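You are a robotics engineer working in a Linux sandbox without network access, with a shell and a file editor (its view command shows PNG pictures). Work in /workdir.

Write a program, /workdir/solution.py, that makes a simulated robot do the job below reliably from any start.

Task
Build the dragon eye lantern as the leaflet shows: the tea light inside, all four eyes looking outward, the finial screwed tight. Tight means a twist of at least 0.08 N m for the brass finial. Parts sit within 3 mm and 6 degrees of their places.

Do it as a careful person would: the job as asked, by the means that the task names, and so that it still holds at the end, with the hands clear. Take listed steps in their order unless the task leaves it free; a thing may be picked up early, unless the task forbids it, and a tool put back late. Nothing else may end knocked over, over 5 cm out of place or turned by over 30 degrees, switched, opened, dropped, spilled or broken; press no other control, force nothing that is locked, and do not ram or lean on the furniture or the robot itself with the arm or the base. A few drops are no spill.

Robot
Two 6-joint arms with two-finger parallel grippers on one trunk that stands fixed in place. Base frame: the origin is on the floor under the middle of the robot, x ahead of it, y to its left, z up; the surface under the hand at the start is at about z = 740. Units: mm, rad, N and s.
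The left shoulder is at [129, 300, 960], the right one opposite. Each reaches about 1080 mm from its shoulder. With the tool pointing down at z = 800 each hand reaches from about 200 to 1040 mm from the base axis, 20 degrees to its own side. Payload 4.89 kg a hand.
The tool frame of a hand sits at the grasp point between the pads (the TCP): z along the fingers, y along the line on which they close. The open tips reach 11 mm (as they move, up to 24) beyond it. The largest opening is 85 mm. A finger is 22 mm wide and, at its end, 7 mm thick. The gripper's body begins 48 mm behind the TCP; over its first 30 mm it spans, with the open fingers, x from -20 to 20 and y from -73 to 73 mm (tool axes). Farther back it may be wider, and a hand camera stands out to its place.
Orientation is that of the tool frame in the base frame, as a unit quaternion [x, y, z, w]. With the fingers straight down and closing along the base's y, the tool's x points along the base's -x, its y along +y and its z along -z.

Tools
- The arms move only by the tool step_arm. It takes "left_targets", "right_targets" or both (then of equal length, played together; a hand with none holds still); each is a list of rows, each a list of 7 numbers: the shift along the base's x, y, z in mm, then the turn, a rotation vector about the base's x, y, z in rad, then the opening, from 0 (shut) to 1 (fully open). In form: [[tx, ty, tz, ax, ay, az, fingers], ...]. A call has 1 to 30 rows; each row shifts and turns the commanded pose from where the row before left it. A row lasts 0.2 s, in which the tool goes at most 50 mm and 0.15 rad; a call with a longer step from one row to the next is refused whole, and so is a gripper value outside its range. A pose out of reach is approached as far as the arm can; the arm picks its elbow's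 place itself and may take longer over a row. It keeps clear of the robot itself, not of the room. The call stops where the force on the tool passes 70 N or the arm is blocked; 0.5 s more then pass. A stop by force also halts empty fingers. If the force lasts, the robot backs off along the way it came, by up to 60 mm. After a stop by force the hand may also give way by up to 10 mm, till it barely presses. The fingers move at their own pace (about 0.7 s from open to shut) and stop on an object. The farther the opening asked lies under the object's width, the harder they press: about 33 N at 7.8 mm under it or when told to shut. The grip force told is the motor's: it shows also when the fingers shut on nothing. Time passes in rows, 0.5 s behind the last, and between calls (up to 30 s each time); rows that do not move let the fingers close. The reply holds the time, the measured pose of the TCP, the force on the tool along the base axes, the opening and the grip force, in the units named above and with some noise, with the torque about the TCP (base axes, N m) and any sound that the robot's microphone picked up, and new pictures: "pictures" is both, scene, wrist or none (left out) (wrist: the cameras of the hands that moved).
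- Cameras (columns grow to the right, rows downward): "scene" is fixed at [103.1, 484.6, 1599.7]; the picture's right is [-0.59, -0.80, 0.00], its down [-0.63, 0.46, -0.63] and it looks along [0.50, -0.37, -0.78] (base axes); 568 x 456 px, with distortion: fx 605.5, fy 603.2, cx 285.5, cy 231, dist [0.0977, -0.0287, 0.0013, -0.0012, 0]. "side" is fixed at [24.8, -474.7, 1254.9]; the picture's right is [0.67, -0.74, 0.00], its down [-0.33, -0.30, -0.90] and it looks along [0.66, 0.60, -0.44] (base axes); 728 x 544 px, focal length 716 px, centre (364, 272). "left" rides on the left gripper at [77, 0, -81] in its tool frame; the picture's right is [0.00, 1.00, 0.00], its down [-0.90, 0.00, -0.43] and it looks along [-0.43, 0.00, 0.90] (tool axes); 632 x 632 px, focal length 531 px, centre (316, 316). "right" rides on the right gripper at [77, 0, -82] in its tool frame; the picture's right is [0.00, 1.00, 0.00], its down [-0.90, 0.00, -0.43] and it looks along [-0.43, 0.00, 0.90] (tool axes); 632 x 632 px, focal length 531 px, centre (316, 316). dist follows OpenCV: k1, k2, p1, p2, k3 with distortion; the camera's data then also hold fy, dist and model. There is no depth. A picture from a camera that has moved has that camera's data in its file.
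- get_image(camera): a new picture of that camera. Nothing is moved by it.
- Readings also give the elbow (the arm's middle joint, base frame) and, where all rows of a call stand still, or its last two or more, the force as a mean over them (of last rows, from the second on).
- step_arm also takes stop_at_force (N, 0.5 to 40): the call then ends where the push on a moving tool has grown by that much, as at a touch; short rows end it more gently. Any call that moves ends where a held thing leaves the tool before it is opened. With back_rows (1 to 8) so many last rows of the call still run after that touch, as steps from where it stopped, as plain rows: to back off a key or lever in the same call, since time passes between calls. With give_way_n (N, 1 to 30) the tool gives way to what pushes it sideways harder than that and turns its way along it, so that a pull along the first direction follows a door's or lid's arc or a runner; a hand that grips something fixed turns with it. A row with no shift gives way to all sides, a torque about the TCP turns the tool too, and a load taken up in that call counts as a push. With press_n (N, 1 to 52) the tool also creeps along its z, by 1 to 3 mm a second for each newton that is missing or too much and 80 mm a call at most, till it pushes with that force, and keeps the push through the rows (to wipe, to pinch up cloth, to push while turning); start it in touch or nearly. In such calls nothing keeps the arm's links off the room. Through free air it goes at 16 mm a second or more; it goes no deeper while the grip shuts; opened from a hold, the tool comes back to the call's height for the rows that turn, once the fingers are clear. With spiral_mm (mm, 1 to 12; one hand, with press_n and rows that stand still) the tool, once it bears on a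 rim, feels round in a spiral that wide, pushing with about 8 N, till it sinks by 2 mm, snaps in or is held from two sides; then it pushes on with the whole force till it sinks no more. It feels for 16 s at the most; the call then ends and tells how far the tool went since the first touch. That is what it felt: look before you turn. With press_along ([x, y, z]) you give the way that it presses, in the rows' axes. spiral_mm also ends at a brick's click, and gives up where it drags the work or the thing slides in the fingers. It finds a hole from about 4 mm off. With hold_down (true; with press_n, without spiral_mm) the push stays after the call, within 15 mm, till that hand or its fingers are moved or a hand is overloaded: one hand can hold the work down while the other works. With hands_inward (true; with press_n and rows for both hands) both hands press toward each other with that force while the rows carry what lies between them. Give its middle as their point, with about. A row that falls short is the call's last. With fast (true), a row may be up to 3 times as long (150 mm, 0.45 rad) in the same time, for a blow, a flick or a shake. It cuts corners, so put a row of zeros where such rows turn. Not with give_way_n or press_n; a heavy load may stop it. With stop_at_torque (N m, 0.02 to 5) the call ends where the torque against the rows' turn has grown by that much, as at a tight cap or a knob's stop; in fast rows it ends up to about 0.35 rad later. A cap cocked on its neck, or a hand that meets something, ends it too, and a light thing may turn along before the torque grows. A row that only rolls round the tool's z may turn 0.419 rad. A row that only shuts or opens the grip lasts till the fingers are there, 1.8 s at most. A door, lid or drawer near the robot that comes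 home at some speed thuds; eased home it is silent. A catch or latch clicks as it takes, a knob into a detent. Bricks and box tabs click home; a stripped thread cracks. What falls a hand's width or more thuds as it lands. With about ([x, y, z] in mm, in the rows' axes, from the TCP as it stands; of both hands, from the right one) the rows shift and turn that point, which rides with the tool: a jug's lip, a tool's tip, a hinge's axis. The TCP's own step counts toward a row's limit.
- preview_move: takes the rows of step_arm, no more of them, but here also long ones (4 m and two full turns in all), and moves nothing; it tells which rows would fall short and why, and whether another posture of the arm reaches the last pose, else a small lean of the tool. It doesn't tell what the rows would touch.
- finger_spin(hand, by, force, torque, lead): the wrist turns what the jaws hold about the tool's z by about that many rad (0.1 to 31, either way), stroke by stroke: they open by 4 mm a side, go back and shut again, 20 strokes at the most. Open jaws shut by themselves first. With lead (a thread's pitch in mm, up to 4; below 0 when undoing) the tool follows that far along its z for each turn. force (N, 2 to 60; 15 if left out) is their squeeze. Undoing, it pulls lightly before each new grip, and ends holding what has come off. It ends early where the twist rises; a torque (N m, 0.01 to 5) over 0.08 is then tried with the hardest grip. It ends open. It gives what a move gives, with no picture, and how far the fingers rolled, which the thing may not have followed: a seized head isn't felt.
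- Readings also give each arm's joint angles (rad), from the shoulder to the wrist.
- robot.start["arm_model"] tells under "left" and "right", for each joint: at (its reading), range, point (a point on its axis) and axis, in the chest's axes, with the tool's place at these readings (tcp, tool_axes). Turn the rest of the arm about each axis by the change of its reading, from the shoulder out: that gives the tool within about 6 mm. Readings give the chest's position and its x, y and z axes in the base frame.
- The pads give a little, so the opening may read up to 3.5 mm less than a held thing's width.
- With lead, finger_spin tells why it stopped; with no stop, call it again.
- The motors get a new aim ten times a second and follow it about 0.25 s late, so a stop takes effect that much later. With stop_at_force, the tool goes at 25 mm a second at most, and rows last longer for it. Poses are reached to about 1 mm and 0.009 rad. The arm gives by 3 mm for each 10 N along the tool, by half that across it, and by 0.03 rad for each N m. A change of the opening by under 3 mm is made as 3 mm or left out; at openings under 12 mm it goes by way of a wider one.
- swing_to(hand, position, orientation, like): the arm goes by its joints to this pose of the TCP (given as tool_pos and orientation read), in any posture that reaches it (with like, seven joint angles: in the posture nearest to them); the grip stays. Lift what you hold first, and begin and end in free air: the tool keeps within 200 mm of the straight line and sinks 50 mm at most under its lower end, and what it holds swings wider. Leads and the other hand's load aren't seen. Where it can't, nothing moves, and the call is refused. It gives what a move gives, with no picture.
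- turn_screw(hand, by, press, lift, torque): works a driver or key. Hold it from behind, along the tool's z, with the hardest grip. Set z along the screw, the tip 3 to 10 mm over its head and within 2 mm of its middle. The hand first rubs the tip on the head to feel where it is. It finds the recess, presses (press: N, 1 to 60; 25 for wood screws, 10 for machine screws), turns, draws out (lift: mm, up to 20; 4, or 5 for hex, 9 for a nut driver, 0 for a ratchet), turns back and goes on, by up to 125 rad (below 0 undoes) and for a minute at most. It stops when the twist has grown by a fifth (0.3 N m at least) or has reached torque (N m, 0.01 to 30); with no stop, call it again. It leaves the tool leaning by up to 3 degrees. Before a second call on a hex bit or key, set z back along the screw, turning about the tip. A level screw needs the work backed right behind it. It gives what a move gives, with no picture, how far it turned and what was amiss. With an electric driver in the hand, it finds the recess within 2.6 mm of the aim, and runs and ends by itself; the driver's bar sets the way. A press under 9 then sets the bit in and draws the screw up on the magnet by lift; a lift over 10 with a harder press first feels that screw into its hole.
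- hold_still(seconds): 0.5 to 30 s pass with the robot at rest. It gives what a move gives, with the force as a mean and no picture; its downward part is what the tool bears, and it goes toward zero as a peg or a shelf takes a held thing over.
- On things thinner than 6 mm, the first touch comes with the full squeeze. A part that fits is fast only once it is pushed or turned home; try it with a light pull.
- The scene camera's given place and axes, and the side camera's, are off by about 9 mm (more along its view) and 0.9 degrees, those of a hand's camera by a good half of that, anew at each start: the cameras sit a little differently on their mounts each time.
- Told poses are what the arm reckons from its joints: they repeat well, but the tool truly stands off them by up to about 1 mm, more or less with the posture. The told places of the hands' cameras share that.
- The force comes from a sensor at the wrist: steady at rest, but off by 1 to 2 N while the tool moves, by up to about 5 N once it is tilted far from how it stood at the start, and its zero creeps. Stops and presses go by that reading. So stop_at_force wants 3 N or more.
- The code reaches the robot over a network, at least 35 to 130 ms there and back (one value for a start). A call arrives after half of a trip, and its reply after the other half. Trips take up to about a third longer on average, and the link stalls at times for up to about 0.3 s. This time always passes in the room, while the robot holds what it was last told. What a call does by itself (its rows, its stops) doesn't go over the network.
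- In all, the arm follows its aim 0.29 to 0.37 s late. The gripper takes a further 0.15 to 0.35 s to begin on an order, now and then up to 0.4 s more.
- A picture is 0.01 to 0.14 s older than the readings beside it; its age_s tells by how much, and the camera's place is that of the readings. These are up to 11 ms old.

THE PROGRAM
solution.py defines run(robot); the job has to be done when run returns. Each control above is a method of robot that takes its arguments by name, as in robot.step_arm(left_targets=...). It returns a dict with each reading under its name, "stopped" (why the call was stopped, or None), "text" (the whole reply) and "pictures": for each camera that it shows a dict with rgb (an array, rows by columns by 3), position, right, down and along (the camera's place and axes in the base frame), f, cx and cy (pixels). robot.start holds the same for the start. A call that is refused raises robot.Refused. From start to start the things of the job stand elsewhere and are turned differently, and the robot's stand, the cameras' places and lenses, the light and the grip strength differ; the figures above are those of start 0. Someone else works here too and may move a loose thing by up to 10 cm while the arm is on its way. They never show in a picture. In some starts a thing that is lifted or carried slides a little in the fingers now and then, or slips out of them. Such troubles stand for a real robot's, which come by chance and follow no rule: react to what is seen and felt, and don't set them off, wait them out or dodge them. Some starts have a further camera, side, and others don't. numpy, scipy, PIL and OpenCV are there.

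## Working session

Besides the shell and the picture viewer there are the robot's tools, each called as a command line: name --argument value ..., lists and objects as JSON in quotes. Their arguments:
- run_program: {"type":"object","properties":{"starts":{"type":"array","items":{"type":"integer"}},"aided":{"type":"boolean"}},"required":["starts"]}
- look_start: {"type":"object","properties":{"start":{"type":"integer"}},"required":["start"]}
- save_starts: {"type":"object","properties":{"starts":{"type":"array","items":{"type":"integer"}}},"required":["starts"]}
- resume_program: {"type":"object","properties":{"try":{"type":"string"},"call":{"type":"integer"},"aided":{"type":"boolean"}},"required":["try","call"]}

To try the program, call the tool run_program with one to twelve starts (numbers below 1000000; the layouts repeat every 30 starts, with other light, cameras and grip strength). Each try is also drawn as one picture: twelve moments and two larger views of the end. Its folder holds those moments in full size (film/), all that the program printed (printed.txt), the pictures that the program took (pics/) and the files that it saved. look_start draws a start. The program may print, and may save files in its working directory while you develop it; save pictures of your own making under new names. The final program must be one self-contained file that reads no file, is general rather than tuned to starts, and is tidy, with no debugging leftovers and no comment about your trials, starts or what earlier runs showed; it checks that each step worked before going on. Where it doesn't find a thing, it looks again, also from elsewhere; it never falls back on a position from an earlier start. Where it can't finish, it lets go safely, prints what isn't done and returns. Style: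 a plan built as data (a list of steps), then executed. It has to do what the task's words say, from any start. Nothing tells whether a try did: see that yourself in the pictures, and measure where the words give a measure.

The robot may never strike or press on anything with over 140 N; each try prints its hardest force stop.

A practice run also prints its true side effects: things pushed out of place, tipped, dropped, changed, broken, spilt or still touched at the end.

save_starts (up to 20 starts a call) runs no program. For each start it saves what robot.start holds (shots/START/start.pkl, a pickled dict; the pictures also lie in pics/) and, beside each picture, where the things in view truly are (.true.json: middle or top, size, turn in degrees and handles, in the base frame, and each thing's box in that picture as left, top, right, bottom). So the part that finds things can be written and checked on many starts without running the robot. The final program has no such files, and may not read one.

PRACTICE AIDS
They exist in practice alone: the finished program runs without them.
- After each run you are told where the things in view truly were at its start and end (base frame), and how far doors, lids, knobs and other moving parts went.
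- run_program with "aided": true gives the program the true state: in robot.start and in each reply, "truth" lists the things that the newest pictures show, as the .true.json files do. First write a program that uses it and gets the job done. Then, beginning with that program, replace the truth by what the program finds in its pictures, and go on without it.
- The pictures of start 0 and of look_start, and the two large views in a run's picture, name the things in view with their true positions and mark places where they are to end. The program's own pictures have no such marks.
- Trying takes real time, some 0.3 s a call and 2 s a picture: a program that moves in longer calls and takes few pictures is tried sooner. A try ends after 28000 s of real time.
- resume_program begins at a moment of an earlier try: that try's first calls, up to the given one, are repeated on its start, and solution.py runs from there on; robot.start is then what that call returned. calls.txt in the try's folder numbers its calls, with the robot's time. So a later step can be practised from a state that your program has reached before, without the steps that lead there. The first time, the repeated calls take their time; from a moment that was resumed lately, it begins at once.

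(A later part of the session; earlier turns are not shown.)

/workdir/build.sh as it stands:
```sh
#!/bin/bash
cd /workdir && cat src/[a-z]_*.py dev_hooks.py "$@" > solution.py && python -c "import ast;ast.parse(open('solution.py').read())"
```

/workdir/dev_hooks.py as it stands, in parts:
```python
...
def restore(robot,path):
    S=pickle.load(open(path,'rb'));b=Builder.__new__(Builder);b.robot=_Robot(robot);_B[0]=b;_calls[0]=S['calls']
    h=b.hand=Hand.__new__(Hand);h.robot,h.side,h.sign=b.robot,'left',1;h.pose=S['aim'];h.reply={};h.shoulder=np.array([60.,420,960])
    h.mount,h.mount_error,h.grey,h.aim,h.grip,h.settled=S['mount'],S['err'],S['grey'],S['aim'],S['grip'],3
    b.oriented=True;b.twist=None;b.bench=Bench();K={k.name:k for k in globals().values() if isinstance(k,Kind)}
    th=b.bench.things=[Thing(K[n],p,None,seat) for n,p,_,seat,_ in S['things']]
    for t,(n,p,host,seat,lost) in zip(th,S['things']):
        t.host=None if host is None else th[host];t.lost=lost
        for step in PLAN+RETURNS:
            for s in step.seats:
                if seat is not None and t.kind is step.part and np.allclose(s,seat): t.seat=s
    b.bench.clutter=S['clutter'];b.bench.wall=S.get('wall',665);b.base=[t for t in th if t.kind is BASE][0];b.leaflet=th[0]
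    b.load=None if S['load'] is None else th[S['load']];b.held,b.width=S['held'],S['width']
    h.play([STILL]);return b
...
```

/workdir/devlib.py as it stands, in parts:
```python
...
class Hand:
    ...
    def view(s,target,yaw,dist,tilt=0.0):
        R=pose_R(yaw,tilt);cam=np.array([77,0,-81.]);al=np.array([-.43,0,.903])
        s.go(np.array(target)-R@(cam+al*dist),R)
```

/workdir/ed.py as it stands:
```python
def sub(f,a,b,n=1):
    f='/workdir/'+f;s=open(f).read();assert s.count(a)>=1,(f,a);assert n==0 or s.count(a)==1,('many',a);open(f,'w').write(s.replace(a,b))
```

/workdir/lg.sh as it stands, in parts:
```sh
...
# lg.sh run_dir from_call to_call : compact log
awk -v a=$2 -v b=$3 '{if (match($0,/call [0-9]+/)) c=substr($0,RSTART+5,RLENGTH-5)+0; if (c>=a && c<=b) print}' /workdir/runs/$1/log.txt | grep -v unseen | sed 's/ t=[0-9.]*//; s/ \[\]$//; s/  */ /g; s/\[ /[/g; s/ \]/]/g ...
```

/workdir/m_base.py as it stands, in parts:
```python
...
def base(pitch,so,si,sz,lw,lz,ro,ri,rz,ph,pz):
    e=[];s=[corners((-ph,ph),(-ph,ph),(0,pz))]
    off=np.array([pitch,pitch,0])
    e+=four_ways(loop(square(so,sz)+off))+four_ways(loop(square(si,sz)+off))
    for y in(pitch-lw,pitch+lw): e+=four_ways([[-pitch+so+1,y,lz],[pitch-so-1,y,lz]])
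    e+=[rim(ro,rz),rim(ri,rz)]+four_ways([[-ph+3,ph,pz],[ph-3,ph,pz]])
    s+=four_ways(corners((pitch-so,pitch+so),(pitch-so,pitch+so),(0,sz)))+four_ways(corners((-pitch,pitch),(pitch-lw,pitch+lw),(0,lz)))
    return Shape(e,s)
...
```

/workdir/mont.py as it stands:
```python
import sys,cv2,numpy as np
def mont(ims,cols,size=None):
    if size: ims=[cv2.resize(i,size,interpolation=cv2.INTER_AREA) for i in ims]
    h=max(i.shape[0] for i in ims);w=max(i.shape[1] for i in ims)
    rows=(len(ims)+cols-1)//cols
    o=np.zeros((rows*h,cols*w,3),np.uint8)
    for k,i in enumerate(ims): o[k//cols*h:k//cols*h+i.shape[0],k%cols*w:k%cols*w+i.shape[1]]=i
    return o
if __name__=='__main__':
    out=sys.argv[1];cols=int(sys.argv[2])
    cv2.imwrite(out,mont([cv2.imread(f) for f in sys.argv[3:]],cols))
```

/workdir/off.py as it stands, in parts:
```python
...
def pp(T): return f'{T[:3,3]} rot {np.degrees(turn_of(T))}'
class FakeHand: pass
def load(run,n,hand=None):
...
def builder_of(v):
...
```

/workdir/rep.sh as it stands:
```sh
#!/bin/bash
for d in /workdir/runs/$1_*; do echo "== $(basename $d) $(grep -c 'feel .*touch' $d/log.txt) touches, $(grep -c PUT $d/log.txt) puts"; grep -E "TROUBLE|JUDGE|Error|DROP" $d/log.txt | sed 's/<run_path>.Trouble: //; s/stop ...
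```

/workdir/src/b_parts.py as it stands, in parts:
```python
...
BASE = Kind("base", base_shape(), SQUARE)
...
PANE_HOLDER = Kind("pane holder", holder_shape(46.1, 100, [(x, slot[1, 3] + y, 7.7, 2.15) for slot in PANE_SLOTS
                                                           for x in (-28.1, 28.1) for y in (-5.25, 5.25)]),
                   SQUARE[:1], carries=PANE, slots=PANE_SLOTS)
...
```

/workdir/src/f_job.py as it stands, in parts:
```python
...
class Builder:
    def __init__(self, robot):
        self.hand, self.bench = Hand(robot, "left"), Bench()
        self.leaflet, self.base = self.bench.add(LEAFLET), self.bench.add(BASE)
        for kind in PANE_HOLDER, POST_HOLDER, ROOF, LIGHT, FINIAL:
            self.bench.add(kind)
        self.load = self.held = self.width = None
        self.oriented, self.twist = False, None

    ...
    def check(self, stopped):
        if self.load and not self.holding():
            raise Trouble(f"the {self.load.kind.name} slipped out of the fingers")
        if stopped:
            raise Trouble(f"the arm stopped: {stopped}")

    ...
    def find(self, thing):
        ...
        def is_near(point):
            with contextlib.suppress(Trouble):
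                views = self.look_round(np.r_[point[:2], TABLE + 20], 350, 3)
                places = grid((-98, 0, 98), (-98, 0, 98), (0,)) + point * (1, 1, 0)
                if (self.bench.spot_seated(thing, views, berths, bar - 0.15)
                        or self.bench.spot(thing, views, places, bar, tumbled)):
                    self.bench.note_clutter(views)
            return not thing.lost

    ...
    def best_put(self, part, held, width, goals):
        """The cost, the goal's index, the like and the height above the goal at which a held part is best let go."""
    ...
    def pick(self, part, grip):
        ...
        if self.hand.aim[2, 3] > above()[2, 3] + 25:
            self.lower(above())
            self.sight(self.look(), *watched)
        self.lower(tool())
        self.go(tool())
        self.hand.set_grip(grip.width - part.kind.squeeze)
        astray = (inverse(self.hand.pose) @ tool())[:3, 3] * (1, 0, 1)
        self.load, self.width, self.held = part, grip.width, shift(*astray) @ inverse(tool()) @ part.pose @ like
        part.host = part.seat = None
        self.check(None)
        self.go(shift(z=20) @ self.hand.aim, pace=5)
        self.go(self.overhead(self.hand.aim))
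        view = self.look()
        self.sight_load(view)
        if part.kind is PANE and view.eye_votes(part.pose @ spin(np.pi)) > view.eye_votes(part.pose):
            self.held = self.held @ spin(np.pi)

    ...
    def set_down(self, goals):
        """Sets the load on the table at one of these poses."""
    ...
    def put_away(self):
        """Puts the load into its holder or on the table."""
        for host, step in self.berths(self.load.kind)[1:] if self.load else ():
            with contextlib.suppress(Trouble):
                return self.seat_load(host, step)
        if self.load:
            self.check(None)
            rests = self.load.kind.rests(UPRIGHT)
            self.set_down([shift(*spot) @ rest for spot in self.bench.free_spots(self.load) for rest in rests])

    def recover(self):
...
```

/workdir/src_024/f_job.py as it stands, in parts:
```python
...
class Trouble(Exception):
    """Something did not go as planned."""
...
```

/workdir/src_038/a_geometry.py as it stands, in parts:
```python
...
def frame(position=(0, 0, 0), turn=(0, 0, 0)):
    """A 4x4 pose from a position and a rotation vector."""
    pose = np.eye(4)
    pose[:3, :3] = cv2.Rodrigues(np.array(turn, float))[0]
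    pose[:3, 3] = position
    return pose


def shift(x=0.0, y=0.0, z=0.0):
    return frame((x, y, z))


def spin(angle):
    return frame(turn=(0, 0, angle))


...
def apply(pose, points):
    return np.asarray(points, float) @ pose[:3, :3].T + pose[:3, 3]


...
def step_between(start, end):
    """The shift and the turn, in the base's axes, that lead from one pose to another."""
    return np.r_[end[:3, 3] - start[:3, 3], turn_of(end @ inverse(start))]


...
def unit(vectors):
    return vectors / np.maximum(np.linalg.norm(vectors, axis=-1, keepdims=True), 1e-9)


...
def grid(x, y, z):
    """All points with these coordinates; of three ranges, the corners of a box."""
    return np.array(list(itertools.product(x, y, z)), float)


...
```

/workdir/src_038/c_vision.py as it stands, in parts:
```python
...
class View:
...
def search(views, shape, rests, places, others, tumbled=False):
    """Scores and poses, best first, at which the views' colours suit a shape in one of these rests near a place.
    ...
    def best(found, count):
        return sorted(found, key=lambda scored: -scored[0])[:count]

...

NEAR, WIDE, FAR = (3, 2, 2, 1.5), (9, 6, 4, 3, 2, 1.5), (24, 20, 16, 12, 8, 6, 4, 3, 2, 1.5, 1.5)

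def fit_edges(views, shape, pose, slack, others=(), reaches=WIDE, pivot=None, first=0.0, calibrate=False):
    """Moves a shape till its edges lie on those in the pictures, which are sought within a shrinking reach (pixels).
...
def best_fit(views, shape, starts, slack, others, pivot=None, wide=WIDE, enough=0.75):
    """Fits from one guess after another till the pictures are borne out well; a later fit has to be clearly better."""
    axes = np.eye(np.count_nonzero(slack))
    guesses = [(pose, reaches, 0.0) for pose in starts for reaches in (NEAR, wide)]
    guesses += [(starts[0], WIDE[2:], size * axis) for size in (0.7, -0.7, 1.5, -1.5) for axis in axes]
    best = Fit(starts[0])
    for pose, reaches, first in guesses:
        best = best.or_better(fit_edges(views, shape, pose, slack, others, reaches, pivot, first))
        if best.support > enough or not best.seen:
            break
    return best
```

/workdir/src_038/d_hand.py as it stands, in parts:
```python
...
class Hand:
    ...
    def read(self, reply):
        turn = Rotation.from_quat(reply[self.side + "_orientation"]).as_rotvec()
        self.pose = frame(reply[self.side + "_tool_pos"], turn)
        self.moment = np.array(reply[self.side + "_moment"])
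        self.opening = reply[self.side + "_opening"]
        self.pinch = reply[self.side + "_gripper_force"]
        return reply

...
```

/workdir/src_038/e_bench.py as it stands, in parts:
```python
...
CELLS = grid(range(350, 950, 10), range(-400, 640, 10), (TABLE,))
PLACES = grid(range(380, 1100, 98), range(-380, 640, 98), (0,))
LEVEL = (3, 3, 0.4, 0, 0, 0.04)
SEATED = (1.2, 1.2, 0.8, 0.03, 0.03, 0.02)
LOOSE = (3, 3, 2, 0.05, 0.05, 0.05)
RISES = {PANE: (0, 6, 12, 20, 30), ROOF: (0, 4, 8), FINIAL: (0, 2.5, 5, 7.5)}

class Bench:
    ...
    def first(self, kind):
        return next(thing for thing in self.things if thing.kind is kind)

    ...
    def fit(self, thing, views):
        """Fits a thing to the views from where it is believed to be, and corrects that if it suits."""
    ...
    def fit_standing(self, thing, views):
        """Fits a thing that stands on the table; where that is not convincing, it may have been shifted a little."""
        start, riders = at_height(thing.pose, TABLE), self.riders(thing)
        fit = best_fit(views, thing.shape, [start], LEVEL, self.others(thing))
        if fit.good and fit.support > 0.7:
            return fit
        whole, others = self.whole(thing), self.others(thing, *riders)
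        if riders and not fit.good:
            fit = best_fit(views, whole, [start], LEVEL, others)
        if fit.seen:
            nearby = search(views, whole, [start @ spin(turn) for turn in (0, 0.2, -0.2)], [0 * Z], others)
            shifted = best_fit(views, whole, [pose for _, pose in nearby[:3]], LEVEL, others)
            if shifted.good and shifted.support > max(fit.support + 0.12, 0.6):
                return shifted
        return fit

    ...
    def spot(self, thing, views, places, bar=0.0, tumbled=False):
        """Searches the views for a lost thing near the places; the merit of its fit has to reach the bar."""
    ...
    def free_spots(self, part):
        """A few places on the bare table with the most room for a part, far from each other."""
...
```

View /workdir/v/a.png

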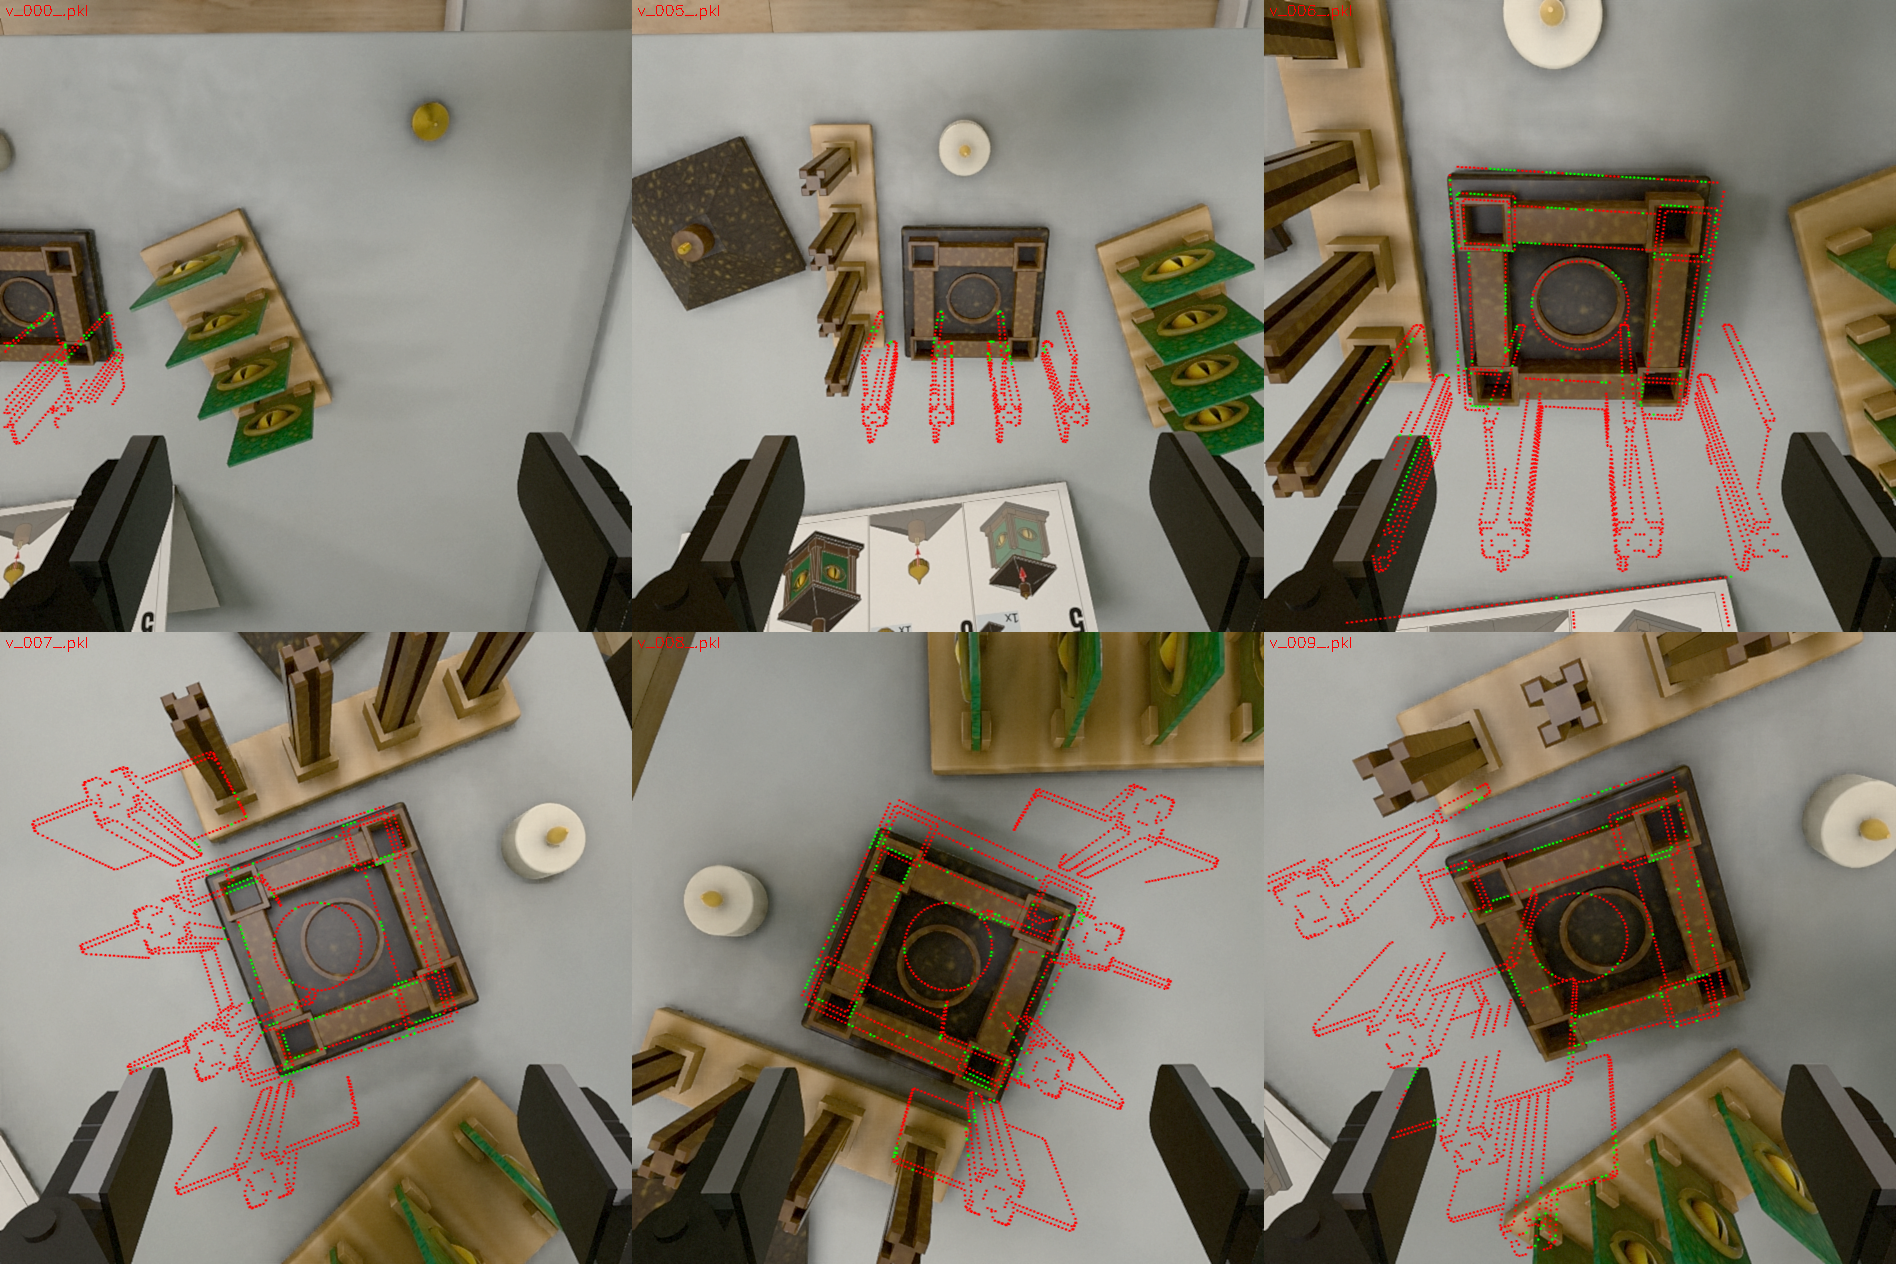

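```bash
cd /workdir && export OMP_NUM_THREADS=1 && cat > t_cal.py <<'E'
exec(open('off.py').read())
def close_views(run,first=6):
    h=FakeHand();v=load(run,first);h.mount=v.hand.mount;h.mount_error=np.eye(4)
    vs=[load(run,n,h) for n in range(first,first+5)]
    return vs,builder_of(vs[0]).base.pose
if __name__=='__main__':
    vs,P=close_views('runs/043_start81');h=vs[0].hand
    slack = 8, 8, 0.4, 0, 0, 0.08
    print('guess',pp(P))
    f=fit_edges(vs,BASE.shape,P,slack,reaches=FAR,calibrate=True);print(pp(f.pose),f.edges,pp(h.mount_error))
    h.mount_error=np.eye(4);T=frame((543,145,740),(0,0,np.radians(179)))
    f=fit_edges(vs,BASE.shape,T,slack,reaches=FAR,calibrate=True);print(pp(f.pose),f.edges,pp(h.mount_error))
    h.mount_error=np.eye(4)
    for v in vs:
        t=time.time();c=search([v],BASE.shape,[P],[0*Z],[]);f=best_fit([v],BASE.shape,[c[0][1]],(6,6,8,0.01,0.01,0.08),[],wide=FAR)
        print(pp(c[0][1]),'|',pp(f.pose),round(f.edges,2),round(time.time()-t,1))
E
python t_cal.py
```

```text
guess [552.61 153.42 740.  ] rot [ 0.    0.   -3.44]
[553.29 154.18 739.7 ] rot [ 0.    0.   -0.96] 0.32267997 [  1.55   4.03 -11.81] rot [ 0.31 -0.12  0.42]
[542.42 145.63 739.58] rot [  0.     0.   178.87] 0.92167217 [ -6.25  -5.4  -13.42] rot [ 0.31 -0.16  0.6 ]
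[551.38 154.06 740.  ] rot [ 0.    0.   -0.89] | [554.47 152.56 730.35] rot [-0.1  -0.11 -0.51] 0.97 0.2
[538.19 153.42 740.  ] rot [0. 0. 0.] | [538.39 154.73 726.17] rot [ 0.29  0.09 -0.51] 0.89 0.2
[550.16 139.05 740.  ] rot [ 0.    0.   -2.61] | [551.76 141.36 726.68] rot [-0.25  0.01 -0.51] 0.93 0.2
[538.83 152.83 740.  ] rot [0. 0. 0.] | [540.34 159.16 730.3 ] rot [ 0.15 -0.26 -0.55] 0.91 0.2
[549.57 141.94 740.  ] rot [0.   0.   1.72] | [553.25 137.12 730.35] rot [-0.26  0.03 -0.53] 0.92 0.2
```

```bash
cd /workdir && export OMP_NUM_THREADS=1 && python - <<'E'
from ed import sub
sub('src/c_vision.py','''        if best.support > enough or not best.seen:
            break
    return best
''','''        if best.support > enough or not best.seen:
            break
    return best


def fit_camera(views, shape, guess):
    """Learns how the camera sits on its hand from views all round a standing shape, and fits that shape.

    Each view by itself shows the shape shifted by the camera's offset, which gives a first guess at both.
    """
    def apparent(view):
        starts = [pose for _, pose in search([view], shape, [guess], [0 * Z], [])[:2]]
        return best_fit([view], shape, starts, (6, 6, 8, 0.01, 0.01, 0.08), [], wide=FAR).pose

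    hand = views[0].hand
    hand.mount_error = np.eye(4)
    steps = np.array([step_between(guess, apparent(view)) for view in views])
    rows = np.concatenate([np.c_[X, Y, -view.pose[:3, :3]] for view in views])
    x, y, *offset = np.linalg.lstsq(rows, steps[:, :3].ravel(), rcond=None)[0]
    hand.mount_error = shift(*offset)
    pose = shift(x, y) @ guess @ spin(np.median(steps[:, 5]))
    pose = fit_edges(views, shape, pose, (8, 8, 0.4, 0, 0, 0.08), reaches=FAR[2:], calibrate=True).pose
    return fit_edges(views, shape, pose, (3, 3, 0.4, 0, 0, 0.04))
''')
sub('src/f_job.py','''        slack = 8, 8, 0.4, 0, 0, 0.08
        self.base.pose = fit_edges(close, self.base.shape, self.base.pose, slack, reaches=FAR, calibrate=True).pose
        if len(close) < 3 or fit_edges(close, self.base.shape, self.base.pose, LEVEL).edges < 0.72:
            self.hand.mount_error = np.eye(4)
            raise Trouble("the views of the base do not agree")
''','''        fit = fit_camera(close, self.base.shape, self.base.pose)
        if len(close) < 3 or fit.edges < 0.72:
            self.hand.mount_error = np.eye(4)
            raise Trouble("the views of the base do not agree")
        self.base.pose = fit.pose
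''')
sub('src/f_job.py','''        self.load = self.held = self.width = None
''','''        self.load = self.held = self.width = self.source = None
''')
sub('src/f_job.py','''        part.host = part.seat = None
        self.check(None)
''','''        self.source = [] if part.host else [part.pose]
        part.host = part.seat = None
        self.check(None)
''')
sub('src/f_job.py','''        """Puts the load into its holder or on the table."""''','''        """Puts the load into its holder, on a free spot of the table, or back where it was taken."""''')
sub('src/f_job.py','''            self.set_down([shift(*spot) @ rest for spot in self.bench.free_spots(self.load) for rest in rests])
''','''            goals = [shift(*spot) @ rest for spot in self.bench.free_spots(self.load) for rest in rests]
            cost = self.best_put(self.load, self.held, self.width, goals)[0]
            self.set_down(goals if np.isfinite(cost) else self.source)
''')
E
cat > t_cal2.py <<'E'
exec(open('t_cal.py').read().split("if __name__")[0])
import re
runs=sorted(sum([glob.glob(f'runs/{n}_*') for n in sys.argv[1].split(',')],[]))
rng=np.random.default_rng(1)
for d in runs:
    try: vs,P=close_views(d)
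    except Exception as e: print(d,e);continue
    h=vs[0].hand;t=time.time()
    old=fit_edges(vs,BASE.shape,P,(8,8,.4,0,0,.08),reaches=FAR,calibrate=True);e0=h.mount_error
    t=time.time();f=fit_camera(vs,BASE.shape,P);e1=h.mount_error;t=time.time()-t
    out=[]
    told=[v.told for v in vs]
    for k in range(3):
        want=frame(unit(rng.normal(size=3)*[1,1,0])*13+[0,0,rng.uniform(-24,24)],rng.normal(size=3)*0.012)
        for v,T in zip(vs,told): v.told=T@e1@inverse(want)
        a=apply(vs[0].told@inverse(want)@inverse(vs[0].told)@np.eye(4),f.pose[:3,3])
        G=shift(*(a-f.pose[:3,3])[:2])@f.pose@spin(rng.uniform(-.08,.08))
        g=fit_camera(vs,BASE.shape,G);out.append(f'{g.edges:.2f}/{np.linalg.norm((h.mount_error-want)[:3,3]):.1f}')
    print(d[5:],f'{old.edges:.2f} {f.edges:.2f}',e1[:3,3].round(1),(e1-e0)[:3,3].round(1),f'{t:.1f}s',*out,flush=True)
E
(python t_cal2.py 043,038 > s1.txt 2>&1 & python t_cal2.py 035,034 > s2.txt 2>&1; wait); cat s1.txt s2.txt
```

```text
038_start66 0.89 0.88 [ 0.6 -0.6 13.5] [-0. -0.  0.] 2.3s 0.88/0.5 0.88/0.2 0.88/0.2
038_start67 0.93 0.93 [0.5 2.5 5.2] [ 0.1  0.1 -0. ] 1.8s 0.93/0.6 0.93/0.6 0.93/0.4
038_start68 0.94 0.94 [-2.8 -0.3 -1.3] [-0.1  0.   0. ] 1.2s 0.94/0.2 0.94/0.2 0.94/0.8
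038_start69 0.89 0.89 [-1.8  3.7 -6.3] [ 0.   0.1 -0. ] 1.8s 0.90/0.5 0.89/0.5 0.90/0.3
038_start70 0.91 0.91 [ 2.2 -0.9 -4.7] [ 0.1  0.1 -0. ] 1.2s 0.91/0.3 0.91/0.8 0.91/0.3
038_start71 0.92 0.92 [ 0.  -1.7 -2.9] [-0.  -0.1  0. ] 1.6s 0.89/0.6 0.93/0.4 0.93/0.7
038_start72 0.94 0.94 [0.4 1.2 6. ] [ 0.  0. -0.] 3.4s 0.94/0.5 0.93/0.2 0.93/0.6
038_start73 0.95 0.95 [  2.5  -5.3 -12.5] [ 0.3 -0.2  0.1] 2.0s 0.94/0.4 0.94/0.2 0.94/0.9
038_start74 0.92 0.92 [-2.   3.8 -0.2] [-0.   0.1 -0. ] 1.2s 0.92/0.5 0.92/0.2 0.92/0.3
038_start75 0.85 0.85 [-3.6  1.2  7.7] [-0.   0.1 -0. ] 1.5s 0.86/0.4 0.86/0.6 0.87/0.6
038_start76 0.87 0.87 [ -2.3  -2.6 -12. ] [-0.1 -0.1  0. ] 1.9s 0.87/0.7 0.87/0.1 0.87/0.4
038_start77 0.92 0.92 [-3.8  7.1  2.9] [-0.   0.1 -0. ] 1.1s 0.92/0.2 0.92/0.2 0.92/0.1
043_start78 0.88 0.88 [-0.7 -2.4 -3.5] [-0.  -0.1  0. ] 1.4s 0.88/0.1 0.88/0.2 0.88/0.2
043_start79 0.94 0.93 [-6.9 -2.5 -4. ] [-0.1 -0.1  0. ] 1.5s 0.93/0.6 0.94/0.5 0.94/0.6
043_start80 0.85 0.86 [-4.4 -4.5  6.5] [-0.1 -0.2  0. ] 1.6s 0.86/0.7 0.87/0.3 0.87/0.7
043_start81 0.32 0.92 [ -6.3  -5.6 -13.4] [-7.9 -9.6 -1.6] 1.6s 0.92/0.3 0.93/0.3 0.93/0.5
043_start82 0.93 0.93 [-11.8  -4.3  -8. ] [-0.2 -0.1  0. ] 1.8s 0.93/0.4 0.93/0.4 0.92/0.6
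043_start83 0.90 0.90 [-5.7  3.3  3.1] [-0.1  0.1 -0. ] 2.1s 0.90/0.6 0.90/0.4 0.90/0.3
034_start48 0.94 0.94 [4.7 1.  4.9] [ 0.   0.1 -0. ] 2.1s 0.94/0.5 0.94/0.2 0.93/0.4
034_start49 0.84 0.84 [-0.9 -0.5  5.7] [ 0.  -0.1  0. ] 1.9s 0.85/0.4 0.85/0.7 0.85/0.3
034_start50 0.93 0.94 [ 1.1 -2.4 -0.5] [-0. -0.  0.] 1.4s 0.93/0.6 0.94/0.4 0.93/0.2
034_start51 0.93 0.93 [ 0.9 -0.2  1.5] [ 0. -0.  0.] 1.4s 0.93/0.3 0.93/0.4 0.93/0.2
034_start52 0.86 0.86 [-4.5  1.4 -4.1] [-0.1  0.1 -0. ] 1.4s 0.87/0.3 0.85/0.7 0.87/0.3
034_start53 0.93 0.93 [ 2.4 -1.2 -2.6] [ 0. -0.  0.] 2.9s 0.92/0.7 0.93/0.0 0.93/0.2
035_start54 0.93 0.93 [ 5.3 -1.4 -1.9] [ 0.  -0.1  0. ] 3.3s 0.93/0.1 0.93/0.8 0.93/0.2
035_start55 0.91 0.91 [ 3.2 -2.6  9. ] [ 0.  -0.1  0. ] 1.8s 0.92/0.2 0.92/0.1 0.91/0.1
035_start56 0.92 0.92 [ 3.1 -3.4  0.2] [ 0.1 -0.2  0.1] 1.6s 0.92/0.8 0.92/0.2 0.92/0.5
035_start57 0.85 0.85 [-2.3 -1.8  6.2] [-0.1 -0.   0. ] 1.7s 0.86/0.2 0.87/0.1 0.86/0.3
035_start58 0.84 0.84 [-2.   1.5 -2.3] [-0.   0.1 -0. ] 1.9s 0.83/0.5 0.84/0.5 0.84/0.7
035_start59 0.95 0.95 [ -1.1  -3.  -10.1] [-0.  -0.1  0. ] 1.6s 0.95/0.2 0.96/0.4 0.96/0.2
035_start60 0.89 0.89 [-0.8 -2.5  8.1] [ 0. -0.  0.] 1.9s 0.88/0.7 0.89/0.3 0.88/0.3
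035_start61 0.93 0.93 [-2.5 -3.4 -4.7] [-0.  -0.1  0. ] 1.7s 0.94/0.4 0.94/0.3 0.94/0.2
035_start62 0.88 0.88 [-0.3 -4.3 -3.9] [-0.  -0.2  0.1] 1.0s 0.88/0.4 0.88/0.5 0.87/0.7
035_start63 0.95 0.95 [ 1.5  0.2 -3. ] [ 0.  0. -0.] 1.6s 0.95/0.1 0.95/0.4 0.95/0.3
035_start64 0.95 0.95 [ 2.7 -3.6 13.8] [ 0.1 -0.1  0. ] 2.1s 0.95/0.5 0.95/0.2 0.95/0.7
035_start65 0.91 0.91 [ 3.3  1.  -4.2] [ 0.  0. -0.] 2.7s 0.91/0.2 0.91/0.0 0.91/0.2
```

```bash
cd /workdir && python - <<'E'
from ed import sub
blk='''LEVEL = (3, 3, 0.4, 0, 0, 0.04)
SEATED = (1.2, 1.2, 0.8, 0.03, 0.03, 0.02)
LOOSE = (3, 3, 2, 0.05, 0.05, 0.05)
'''
sub('src/e_bench.py',blk,'')
sub('src/c_vision.py','NEAR, WIDE, FAR = ',blk+'NEAR, WIDE, FAR = ')
sub('src/c_vision.py','pose, (3, 3, 0.4, 0, 0, 0.04))','pose, LEVEL)')
sub('dev_hooks.py',"b.oriented=True;","b.oriented=True;b.source=[];")
E
./build.sh x_move.py
```

```text
(no output)
```

run_program --starts '[80,81]' --aided true

```text
start 80: the program ran to its end; ended at 1019 s after 501 calls; force stops 0; side effects: none; picture: runs/044_start80/film.png
truly, at the start (base frame, mm): lantern base middle [718.0, 175.0, 754.0], turned -86.0 degrees; electric tea light middle [569.0, -194.0, 761.0], turned 12.0 degrees; grooved post middle [503.0, 62.0, 802.0], turned -94.0 degrees; eye pane middle [600.0, 341.0, 793.0], turned -96.0 degrees; grooved post middle [551.0, 59.0, 802.0], turned -94.0 degrees; eye pane middle [649.0, 336.0, 793.0], turned -96.0 degrees; grooved post middle [599.0, 55.0, 802.0], turned -94.0 degrees; eye pane middle [699.0, 331.0, 793.0], turned -96.0 degrees; grooved post middle [647.0, 52.0, 802.0], turned -94.0 degrees; eye pane middle [749.0, 326.0, 793.0], turned -96.0 degrees; lantern roof middle [568.0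, -50.0, 772.0], turned -5.0 degrees; brass finial middle [609.0, 138.0, 755.0], turned -117.0 degrees; post holder middle [575.0, 57.0, 753.0], turned -94.0 degrees; pane holder middle [680.0, 333.0, 753.0], turned -96.0 degrees; leaflet middle [942.0, 204.0, 873.0], turned -102.0 degrees
truly, at the end (base frame, mm): lantern base middle [718.0, 175.0, 754.0], turned -87.0 degrees; grooved post middle [758.0, 220.0, 802.0], turned -87.0 degrees; grooved post middle [674.0, 215.0, 802.0], turned -87.0 degrees; eye pane middle [721.0, 130.0, 809.0], turned 3.0 degrees; grooved post middle [763.0, 136.0, 802.0], turned -87.0 degrees; eye pane middle [764.0, 177.0, 809.0], turned 93.0 degrees; grooved post middle [679.0, 131.0, 802.0], turned -87.0 degrees; eye pane middle [673.0, 174.0, 810.0], turned -87.0 degrees; lantern roof middle [719.0, 176.0, 877.0], turned 3.0 degrees; brass finial middle [719.0, 176.0, 914.0], turned -177.0 degrees; leaflet middle [942.0, 204.0, 873.0], turned -102.0 degrees; pane holder middle [679.0, 333.0, 753.0], turned -95.0 degrees; post holder middle [575.0, 57.0, 753.0], turned -94.0 degrees; thick washer middle [578.0, -494.0, 759.0], turned -90.0 degrees; thick washer middle [578.0, -448.0, 759.0], turned -90.0 degrees; nylon bush middle [578.0, -402.0, 761.0], turned -90.0 degrees
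Trouble: the pane holder is not where it should be.
Trouble: the base is not where it should be.
The lantern is built; the finial took a twist of 0.17 N m.

start 81: the program ran to its end; ended at 1355 s after 414 calls; force stops 0; side effects: none; picture: runs/044_start81/film.png
truly, at the start (base frame, mm): lantern base middle [543.0, 145.0, 754.0], turned 179.0 degrees; electric tea light middle [419.0, 136.0, 761.0], turned -47.0 degrees; grooved post middle [425.0, 43.0, 802.0], turned -90.0 degrees; eye pane middle [501.0, 296.0, 793.0], turned -68.0 degrees; grooved post middle [473.0, 43.0, 802.0], turned -90.0 degrees; eye pane middle [547.0, 315.0, 793.0], turned -68.0 degrees; grooved post middle [521.0, 43.0, 802.0], turned -90.0 degrees; eye pane middle [593.0, 334.0, 793.0], turned -68.0 degrees; grooved post middle [569.0, 43.0, 802.0], turned -90.0 degrees; eye pane middle [639.0, 353.0, 793.0], turned -68.0 degrees; lantern roof middle [482.0, -69.0, 772.0], turned 19.0 degrees; brass finial middle [400.0, 479.0, 755.0], turned 136.0 degrees; post holder middle [497.0, 43.0, 753.0], turned -90.0 degrees; leaflet middle [885.0, 52.0, 873.0], turned -81.0 degrees; pane holder middle [575.0, 327.0, 753.0], turned -68.0 degrees; spacer pillar middle [530.0, -315.0, 776.0], turned -90.0 degrees
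truly, at the end (base frame, mm): lantern base middle [543.0, 145.0, 754.0], turned 179.0 degrees; electric tea light middle [543.0, 145.0, 773.0], turned -49.0 degrees; grooved post middle [586.0, 186.0, 802.0], turned -91.0 degrees; eye pane middle [500.0, 296.0, 793.0], turned -68.0 degrees; grooved post middle [502.0, 188.0, 802.0], turned -91.0 degrees; eye pane middle [542.0, 99.0, 809.0], turned -1.0 degrees; grooved post middle [584.0, 102.0, 802.0], turned -91.0 degrees; eye pane middle [545.0, 190.0, 809.0], turned 179.0 degrees; grooved post middle [500.0, 104.0, 802.0], turned -2.0 degrees; eye pane middle [498.0, 145.0, 809.0], turned -91.0 degrees; lantern roof middle [482.0, -69.0, 772.0], turned 19.0 degrees; brass finial middle [400.0, 479.0, 755.0], turned 136.0 degrees; pane holder middle [575.0, 327.0, 753.0], turned -68.0 degrees; post holder middle [497.0, 43.0, 753.0], turned -90.0 degrees; thick washer middle [478.0, -444.0, 759.0], turned -90.0 degrees; thick washer middle [478.0, -398.0, 759.0], turned -90.0 degrees
Trouble: the base is not where it should be.
Trouble: the pane is not where it should be.
Trouble: the pane is nowhere to be seen.
Trouble: the pane is nowhere to be seen.
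Trouble: the pane is nowhere to be seen.
Trouble: the pane is nowhere to be seen.
Trouble: the pane is nowhere to be seen.
Trouble: the pane is nowhere to be seen.
Trouble: the pane is nowhere to be seen.
Not done: pane, roof, finial
```

```bash
cd /workdir && grep -n "TROUBLE\|DROP" runs/044_start81/log.txt | head -8 | cut -c1-150; n=$(grep -n "TROUBLE the pane is not" runs/044_start81/log.txt | head -1 | cut -d: -f1); sed -n "$((n-8)),$((n+22))p" runs/044_start81/log.txt | sed 's/ t=[0-9.]*//; s/  */ /g' | cut -c1-170; grep -E "fit pane holder" runs/044_start81/log.txt | cut -c1-100 | head
```

```text
88:DROP (moved) post holder n=2 by [24.26 -6.05  0.  ] [ 0.    0.   -6.21]
120:DROP (moved) base n=3 by [19.26 15.94  0.  ] [ 0.    0.   12.59]
159:DROP (moved) pane holder n=5 by [-11.44  99.34   0.  ] [ 0.   0.  10.9]
168:DROP (moved) base n=5 by [-99.51   9.92   0.  ] [  0.     0.   -15.46]
174:TROUBLE the base is not where it should be n725 e0.27 t0.25 c0.64 BAD
292:TROUBLE the pane is not where it should be n159 e0.10 t0.10 c0.00 BAD
321:TROUBLE the pane is nowhere to be seen n78 e0.09 t0.08 c0.00 BAD
350:TROUBLE the pane is nowhere to be seen n73 e0.11 t0.12 c0.00 BAD
 fit post n116 e0.98 t0.95 c0.90 [-0.05 -0.24 -0.05] [-0.11 0.17 0.04]
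 fit post n207 e0.85 t0.85 c0.92 [-0.23 0.11 -0.02] [-0.05 0.31 -0.74]
 fit post n153 e0.79 t0.78 c0.95 [0.09 0.34 0.03] [ 0.06 0.19 -0.14]
== call 239 cpu=122
PICK pane [689.76 374.76 751.37] rot [ 2.86 -1.89 -67.47] grip [ 0. 0. 88.5] rot [0. 0. 0.]
 look 59 call 241 at [684.47 372.79 892.71] rot [ 3.06 -2.06 -67.73]
 fit pane holder n465 e0.50 t0.46 c0.71 [-0.08 0.46 0.05] [0. 0. 0.13]
 fit pane n159 e0.10 t0.10 c0.00 BAD [ 0.01 0.01 -0. ] [-0.03 0.05 0.03]
TROUBLE the pane is not where it should be n159 e0.10 t0.10 c0.00 BAD
FIND pane
 look 60 call 244 at [612.48 374.3 995.56] rot [ 0.06 -0.23 -0.1 ]
 look 61 call 246 at [ 698.02 342.69 1030.45] rot [ 14.89 22.05 -67.59]
 look 62 call 248 at [658.16 305.06 994.74] rot [ 0.02 0.12 68.56]
 seated pane False None
 candidates pane ['0.00 [585. 328. 740.] 0', '0.00 [594. 314. 740.] 0', '0.00 [594. 314. 740.] 0', '0.00 [587. 324. 740.] 0']
 candidates pane ['0.00 [554. 362. 746.] 90', '0.00 [547. 357. 746.] 90', '0.00 [530. 320. 746.] 90', '0.00 [528. 311. 746.] 90']
 candidates pane ['0.00 [600. 324. 760.] 0', '0.00 [595. 323. 760.] 0', '0.00 [606. 296. 761.] 32', '0.00 [542. 325. 759.] 90']
 candidates pane ['0.00 [541. 224. 814.] 0', '0.00 [784. 238. 810.] 0', '0.00 [784. 232. 810.] 0', '0.00 [782. 232. 810.] 0']
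 candidates pane ['0.12 [535. 226. 874.] 37', '0.00 [536. 224. 860.] 0', '0.00 [540. 228. 852.] 0', '0.00 [541. 227. 852.] 0']
 spot pane False n289 e0.17 t0.17 c0.00 BAD [689.62 375.37 751.42] rot [ 2.86 -1.89 -67.34]
 look 63 call 250 at [ 449.32 400.11 1079.59] rot [ 0.23 -0.25 -0.06]
 look 64 call 252 at [ 680.32 399.8 1079.32] rot [ 0.12 0.03 -0.01]
 look 65 call 254 at [ 680.21 129.54 1079.61] rot [0.18 0.1 0.03]
 look 66 call 256 at [ 639.62 -110.23 1079.33] rot [-0.08 0.17 0.1 ]
 look 67 call 258 at [ 449.98 -129.73 1079.08] rot [-0.08 0.13 0.1 ]
 look 68 call 260 at [ 449.97 129.69 1079.55] rot [ 0.01 -0.08 -0.21]
 candidates pane ['0.33 [509. 294. 747.] 8', '0.16 [539. 302. 753.] 14', '0.16 [543. 350. 736.] 26', '0.14 [536. 346. 738.] 26']
 look 69 call 262 at [433.07 296.39 994.95] rot [ 0.04 -0.08 -0.24]
 look 70 call 264 at [ 519.02 328. 1029.68] rot [-15.1 21.85 67.64]
 look 71 call 266 at [ 518.92 264.53 1029.9 ] rot [ 15.12 22.2 -67.45]
 seated pane False None
    fit pane holder n597 e0.76 t0.76 c0.95 [0.07 0.21 0.33] [ 0.    0.   -0.15]
    fit pane holder n500 e0.69 t0.64 c0.77 [ 57.95 -79.98  -0.16] [  0.     0.   -10.99]
    fit pane holder n468 e0.52 t0.46 c0.77 [-0.77 -0.04 -0.1 ] [0.   0.   0.24]
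    fit pane holder n525 e0.60 t0.51 c0.83 [ 0.16 -0.57 -0.04] [ 0.    0.   -0.14]
    fit pane holder n465 e0.50 t0.46 c0.71 [-0.08  0.46  0.05] [0.   0.   0.13]
```

```bash
cd /workdir && cat t_host.py; grep -lE "is not where" runs/02[5-9]_*/log.txt runs/03[0-358]_*/log.txt | xargs grep -hE "is not where|DROP \(moved" | sed 's/ n[0-9].*//; s/<run_path>.Trouble: //' | sort | uniq -c; grep -hE "fit (base|post holder|pane holder|roof|tea light|finial) " runs/02[5-9]_*/log.txt runs/03[1358]_*/log.txt | awk -F'[][]' '{split($2,a," "); if (a[1]^2+a[2]^2>36) print}' | cut -c1-100 | head
```

```text
# dev-only: replays fits of standing things with a falsified start
exec(open('off.py').read())
import re,multiprocessing as mp
def eps(pat):
    out=[]
    for R in sorted(glob.glob('runs/'+pat)):
        n=None;ctx=''
        for l in open(R+'/log.txt'):
            if l.startswith(('PICK','PUT','FIND')): ctx=l[:3];seen=set()
            m=re.match(r'\s+look (\d+)',l)
            if m: n=int(m[1])
            m=re.match(r'\s+fit ([a-z ]+) n(\d+) e([\d.]+) t([\d.]+) c([\d.]+)( BAD| unseen)?',l)
            if m and ctx in('PIC','PUT') and not m[6] and m[1] not in seen and (m[1] in('base','post holder','pane holder') or ctx=='PIC' and m[1] in('roof','finial','tea light')):
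                seen.add(m[1]);out.append((R,n,m[1],float(m[3])))
    return out
def job(a):
    R,n,kind,e=a;v=load(R,n);b=builder_of(v);th=[t for t in b.bench.things if t.kind.name==kind][0]
    if th.host: return None
    p0=th.pose.copy();t0=time.time();f=b.bench.fit(th,[v]);ref=th.pose.copy();d0=np.linalg.norm((ref-p0)[:2,3]);rng=np.random.default_rng(n);res=[]
    for d in (8,14,25):
        an=rng.uniform(0,6.28);b.bench.move(th,shift(d*np.cos(an),d*np.sin(an))@ref@spin(rng.uniform(-.1,.1)))
        g=b.bench.fit(th,[v]);res.append('lost' if not g.good else 'ok' if np.linalg.norm((th.pose-ref)[:2,3])<1.2 else f'WRONG({np.linalg.norm((th.pose-ref)[:2,3]):.0f},e{g.edges:.2f})')
    return kind,R[-11:],n,e,round(f.edges,2),round(d0,1),res,round(time.time()-t0)
if __name__=='__main__':
    E=eps(sys.argv[1]);E=[e for i,e in enumerate(E) if e[3]<.7 or i%int(sys.argv[2])==0];C=collections.Counter()
    with mp.Pool(2) as P:
        for r in P.imap(job,E):
            if r:
                for x in r[6]: C[r[0],x[:5]]+=1
                if r[5]>3 or any('WR' in x for x in r[6]) or abs(r[3]-r[4])>.1: print(r,flush=True)
    print(sorted(C.items()))
      7 TROUBLE the finial is not where it should be
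      1 TROUBLE the finial is not where it was
      2 TROUBLE the pane is not where it should be
      2 TROUBLE the post is not where it should be
      1 TROUBLE the post is not where it was
      3 TROUBLE the roof is not where it should be
      2 TROUBLE the tea light is not where it should be
      1 TROUBLE the tea light is not where it was
```

```bash
cd /workdir && export OMP_NUM_THREADS=1 && sed -i 's/for d in (8,14,25):/for d in (14,40,55,75,100,100):/; s/if r\[5\]>3 or any.*: print(r,flush=True)/if r[5]>3 or abs(r[3]-r[4])>.1: print(r,flush=True)/; s/E=\[e for i,e in enumerate(E) if e\[3\]<.7 or i%int(sys.argv\[2\])==0\]/E=[e for i,e in enumerate(E) if "holder" in e[2] and i%2==0 or i%int(sys.argv[2])==0]/' t_host.py && time timeout 570 python t_host.py '038_start6*' 9
```

```text
[(('base', 'WRONG'), 1), (('base', 'lost'), 8), (('base', 'ok'), 15), (('pane holder', 'WRONG'), 6), (('pane holder', 'lost'), 31), (('pane holder', 'ok'), 17), (('post holder', 'WRONG'), 1), (('post holder', 'lost'), 29), (('post holder', 'ok'), 18), (('roof', 'lost'), 3), (('roof', 'ok'), 9), (('tea light', 'lost'), 6), (('tea light', 'ok'), 6)]
real	3m12.977s
user	5m8.944s
sys	0m2.344s
```

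```bash
cd /workdir && export OMP_NUM_THREADS=1 && python - <<'E'
from ed import sub
sub('src/e_bench.py','''PLACES = grid(range(380, 1100, 98), range(-380, 640, 98), (0,))
''','''PLACES = grid(range(380, 1100, 98), range(-380, 640, 98), (0,))
AROUND = grid((-98, 0, 98), (-98, 0, 98), (0,))
''')
sub('src/e_bench.py','for turn in (0, 0.2, -0.2)], [0 * Z], others)','for turn in (0, 0.2, -0.2)], AROUND, others)')
sub('src/e_bench.py','it may have been shifted a little."""','it may have been shifted."""')
sub('src/f_job.py','''                places = grid((-98, 0, 98), (-98, 0, 98), (0,)) + point * (1, 1, 0)
''','')
sub('src/f_job.py','self.bench.spot(thing, views, places, bar, tumbled)','self.bench.spot(thing, views, AROUND + point * (1, 1, 0), bar, tumbled)')
E
time timeout 570 python t_host.py '038_start6*' 9
```

```text
[(('base', 'ok'), 24), (('pane holder', 'WRONG'), 6), (('pane holder', 'lost'), 20), (('pane holder', 'ok'), 28), (('post holder', 'WRONG'), 1), (('post holder', 'lost'), 12), (('post holder', 'ok'), 35), (('roof', 'ok'), 12), (('tea light', 'lost'), 1), (('tea light', 'ok'), 11)]
real	3m11.793s
user	5m31.347s
sys	0m2.748s
```

```bash
cd /workdir && export OMP_NUM_THREADS=1 && python - <<'E'
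from ed import sub
sub('t_host.py',"f'WRONG({np.linalg.norm((th.pose-ref)[:2,3]):.0f},e{g.edges:.2f})'","f'WRONG({np.linalg.norm((th.pose-ref)[:2,3]):.0f},from {d}, moved {np.linalg.norm((th.pose-bel)[:2,3]):.0f},e{g.edges:.2f} t{g.telling:.2f} c{g.colours:.2f})'")
sub('t_host.py',"        g=b.bench.fit(th,[v]);","        bel=th.pose.copy();g=b.bench.fit(th,[v]);")
sub('t_host.py',"if r[5]>3 or abs(r[3]-r[4])>.1: print(r,flush=True)","if r[5]>3 or abs(r[3]-r[4])>.1 or any('WR' in x for x in r[6]): print(r[:6],[x for x in r[6] if 'WR' in x],flush=True)")
E
timeout 570 python t_host.py '038_start6*' 1000
```

```text
('post holder', '038_start66', 41, 0.99, np.float32(0.99), np.float64(0.2)) ['WRONG(74,from 75, moved 1,e0.66 t0.66 c1.00)']
('pane holder', '038_start67', 46, 0.71, np.float32(0.71), np.float64(0.8)) ['WRONG(1,from 14, moved 13,e0.62 t0.61 c0.89)', 'WRONG(1,from 40, moved 41,e0.62 t0.61 c0.89)', 'WRONG(1,from 75, moved 75,e0.63 t0.61 c0.90)', 'WRONG(1,from 100, moved 101,e0.61 t0.60 c0.88)', 'WRONG(1,from 100, moved 99,e0.63 t0.62 c0.89)']
('pane holder', '038_start67', 56, 0.78, np.float32(0.78), np.float64(1.4)) ['WRONG(100,from 100, moved 4,e0.53 t0.50 c0.52)']
[(('pane holder', 'WRONG'), 6), (('pane holder', 'lost'), 15), (('pane holder', 'ok'), 27), (('post holder', 'WRONG'), 1), (('post holder', 'lost'), 12), (('post holder', 'ok'), 35), (('tea light', 'ok'), 6)]
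```

```bash
cd /workdir && export OMP_NUM_THREADS=1 && sed -n 159,163p runs/044_start81/log.txt | cut -c1-110; n=$(sed -n 159,163p runs/044_start81/log.txt | grep -m1 -oE "look [0-9]+" | cut -d' ' -f2); cat > tmp.py <<E
exec(open('off.py').read())
v=load('runs/044_start81',$n);b=builder_of(v);th=b.bench.first(PANE_HOLDER);p=th.pose.copy()
f=b.bench.fit(th,[v]);print(step_between(p,th.pose),f.good,f.edges,f.telling)
E
python tmp.py; ./build.sh
```

```text
DROP (moved) pane holder n=5 by [-11.44  99.34   0.  ] [ 0.   0.  10.9]
== call 146 t=302.9 cpu=91
PICK pane [500.33 385.51 752.2 ] rot [  2.8   -1.61 -56.55] grip [ 0.   0.  88.5] rot [0. 0. 0.]
  look 37 call 148 t=306.9 at [496.22 383.45 892.56] rot [  2.7   -1.96 -56.45]
    fit pane holder n500 e0.69 t0.64 c0.77 [ 57.95 -79.98  -0.16] [  0.     0.   -10.99]
[ 11.99 -99.14  -0.15   0.     0.    -0.19] True 0.73979247 0.71291618264277
```

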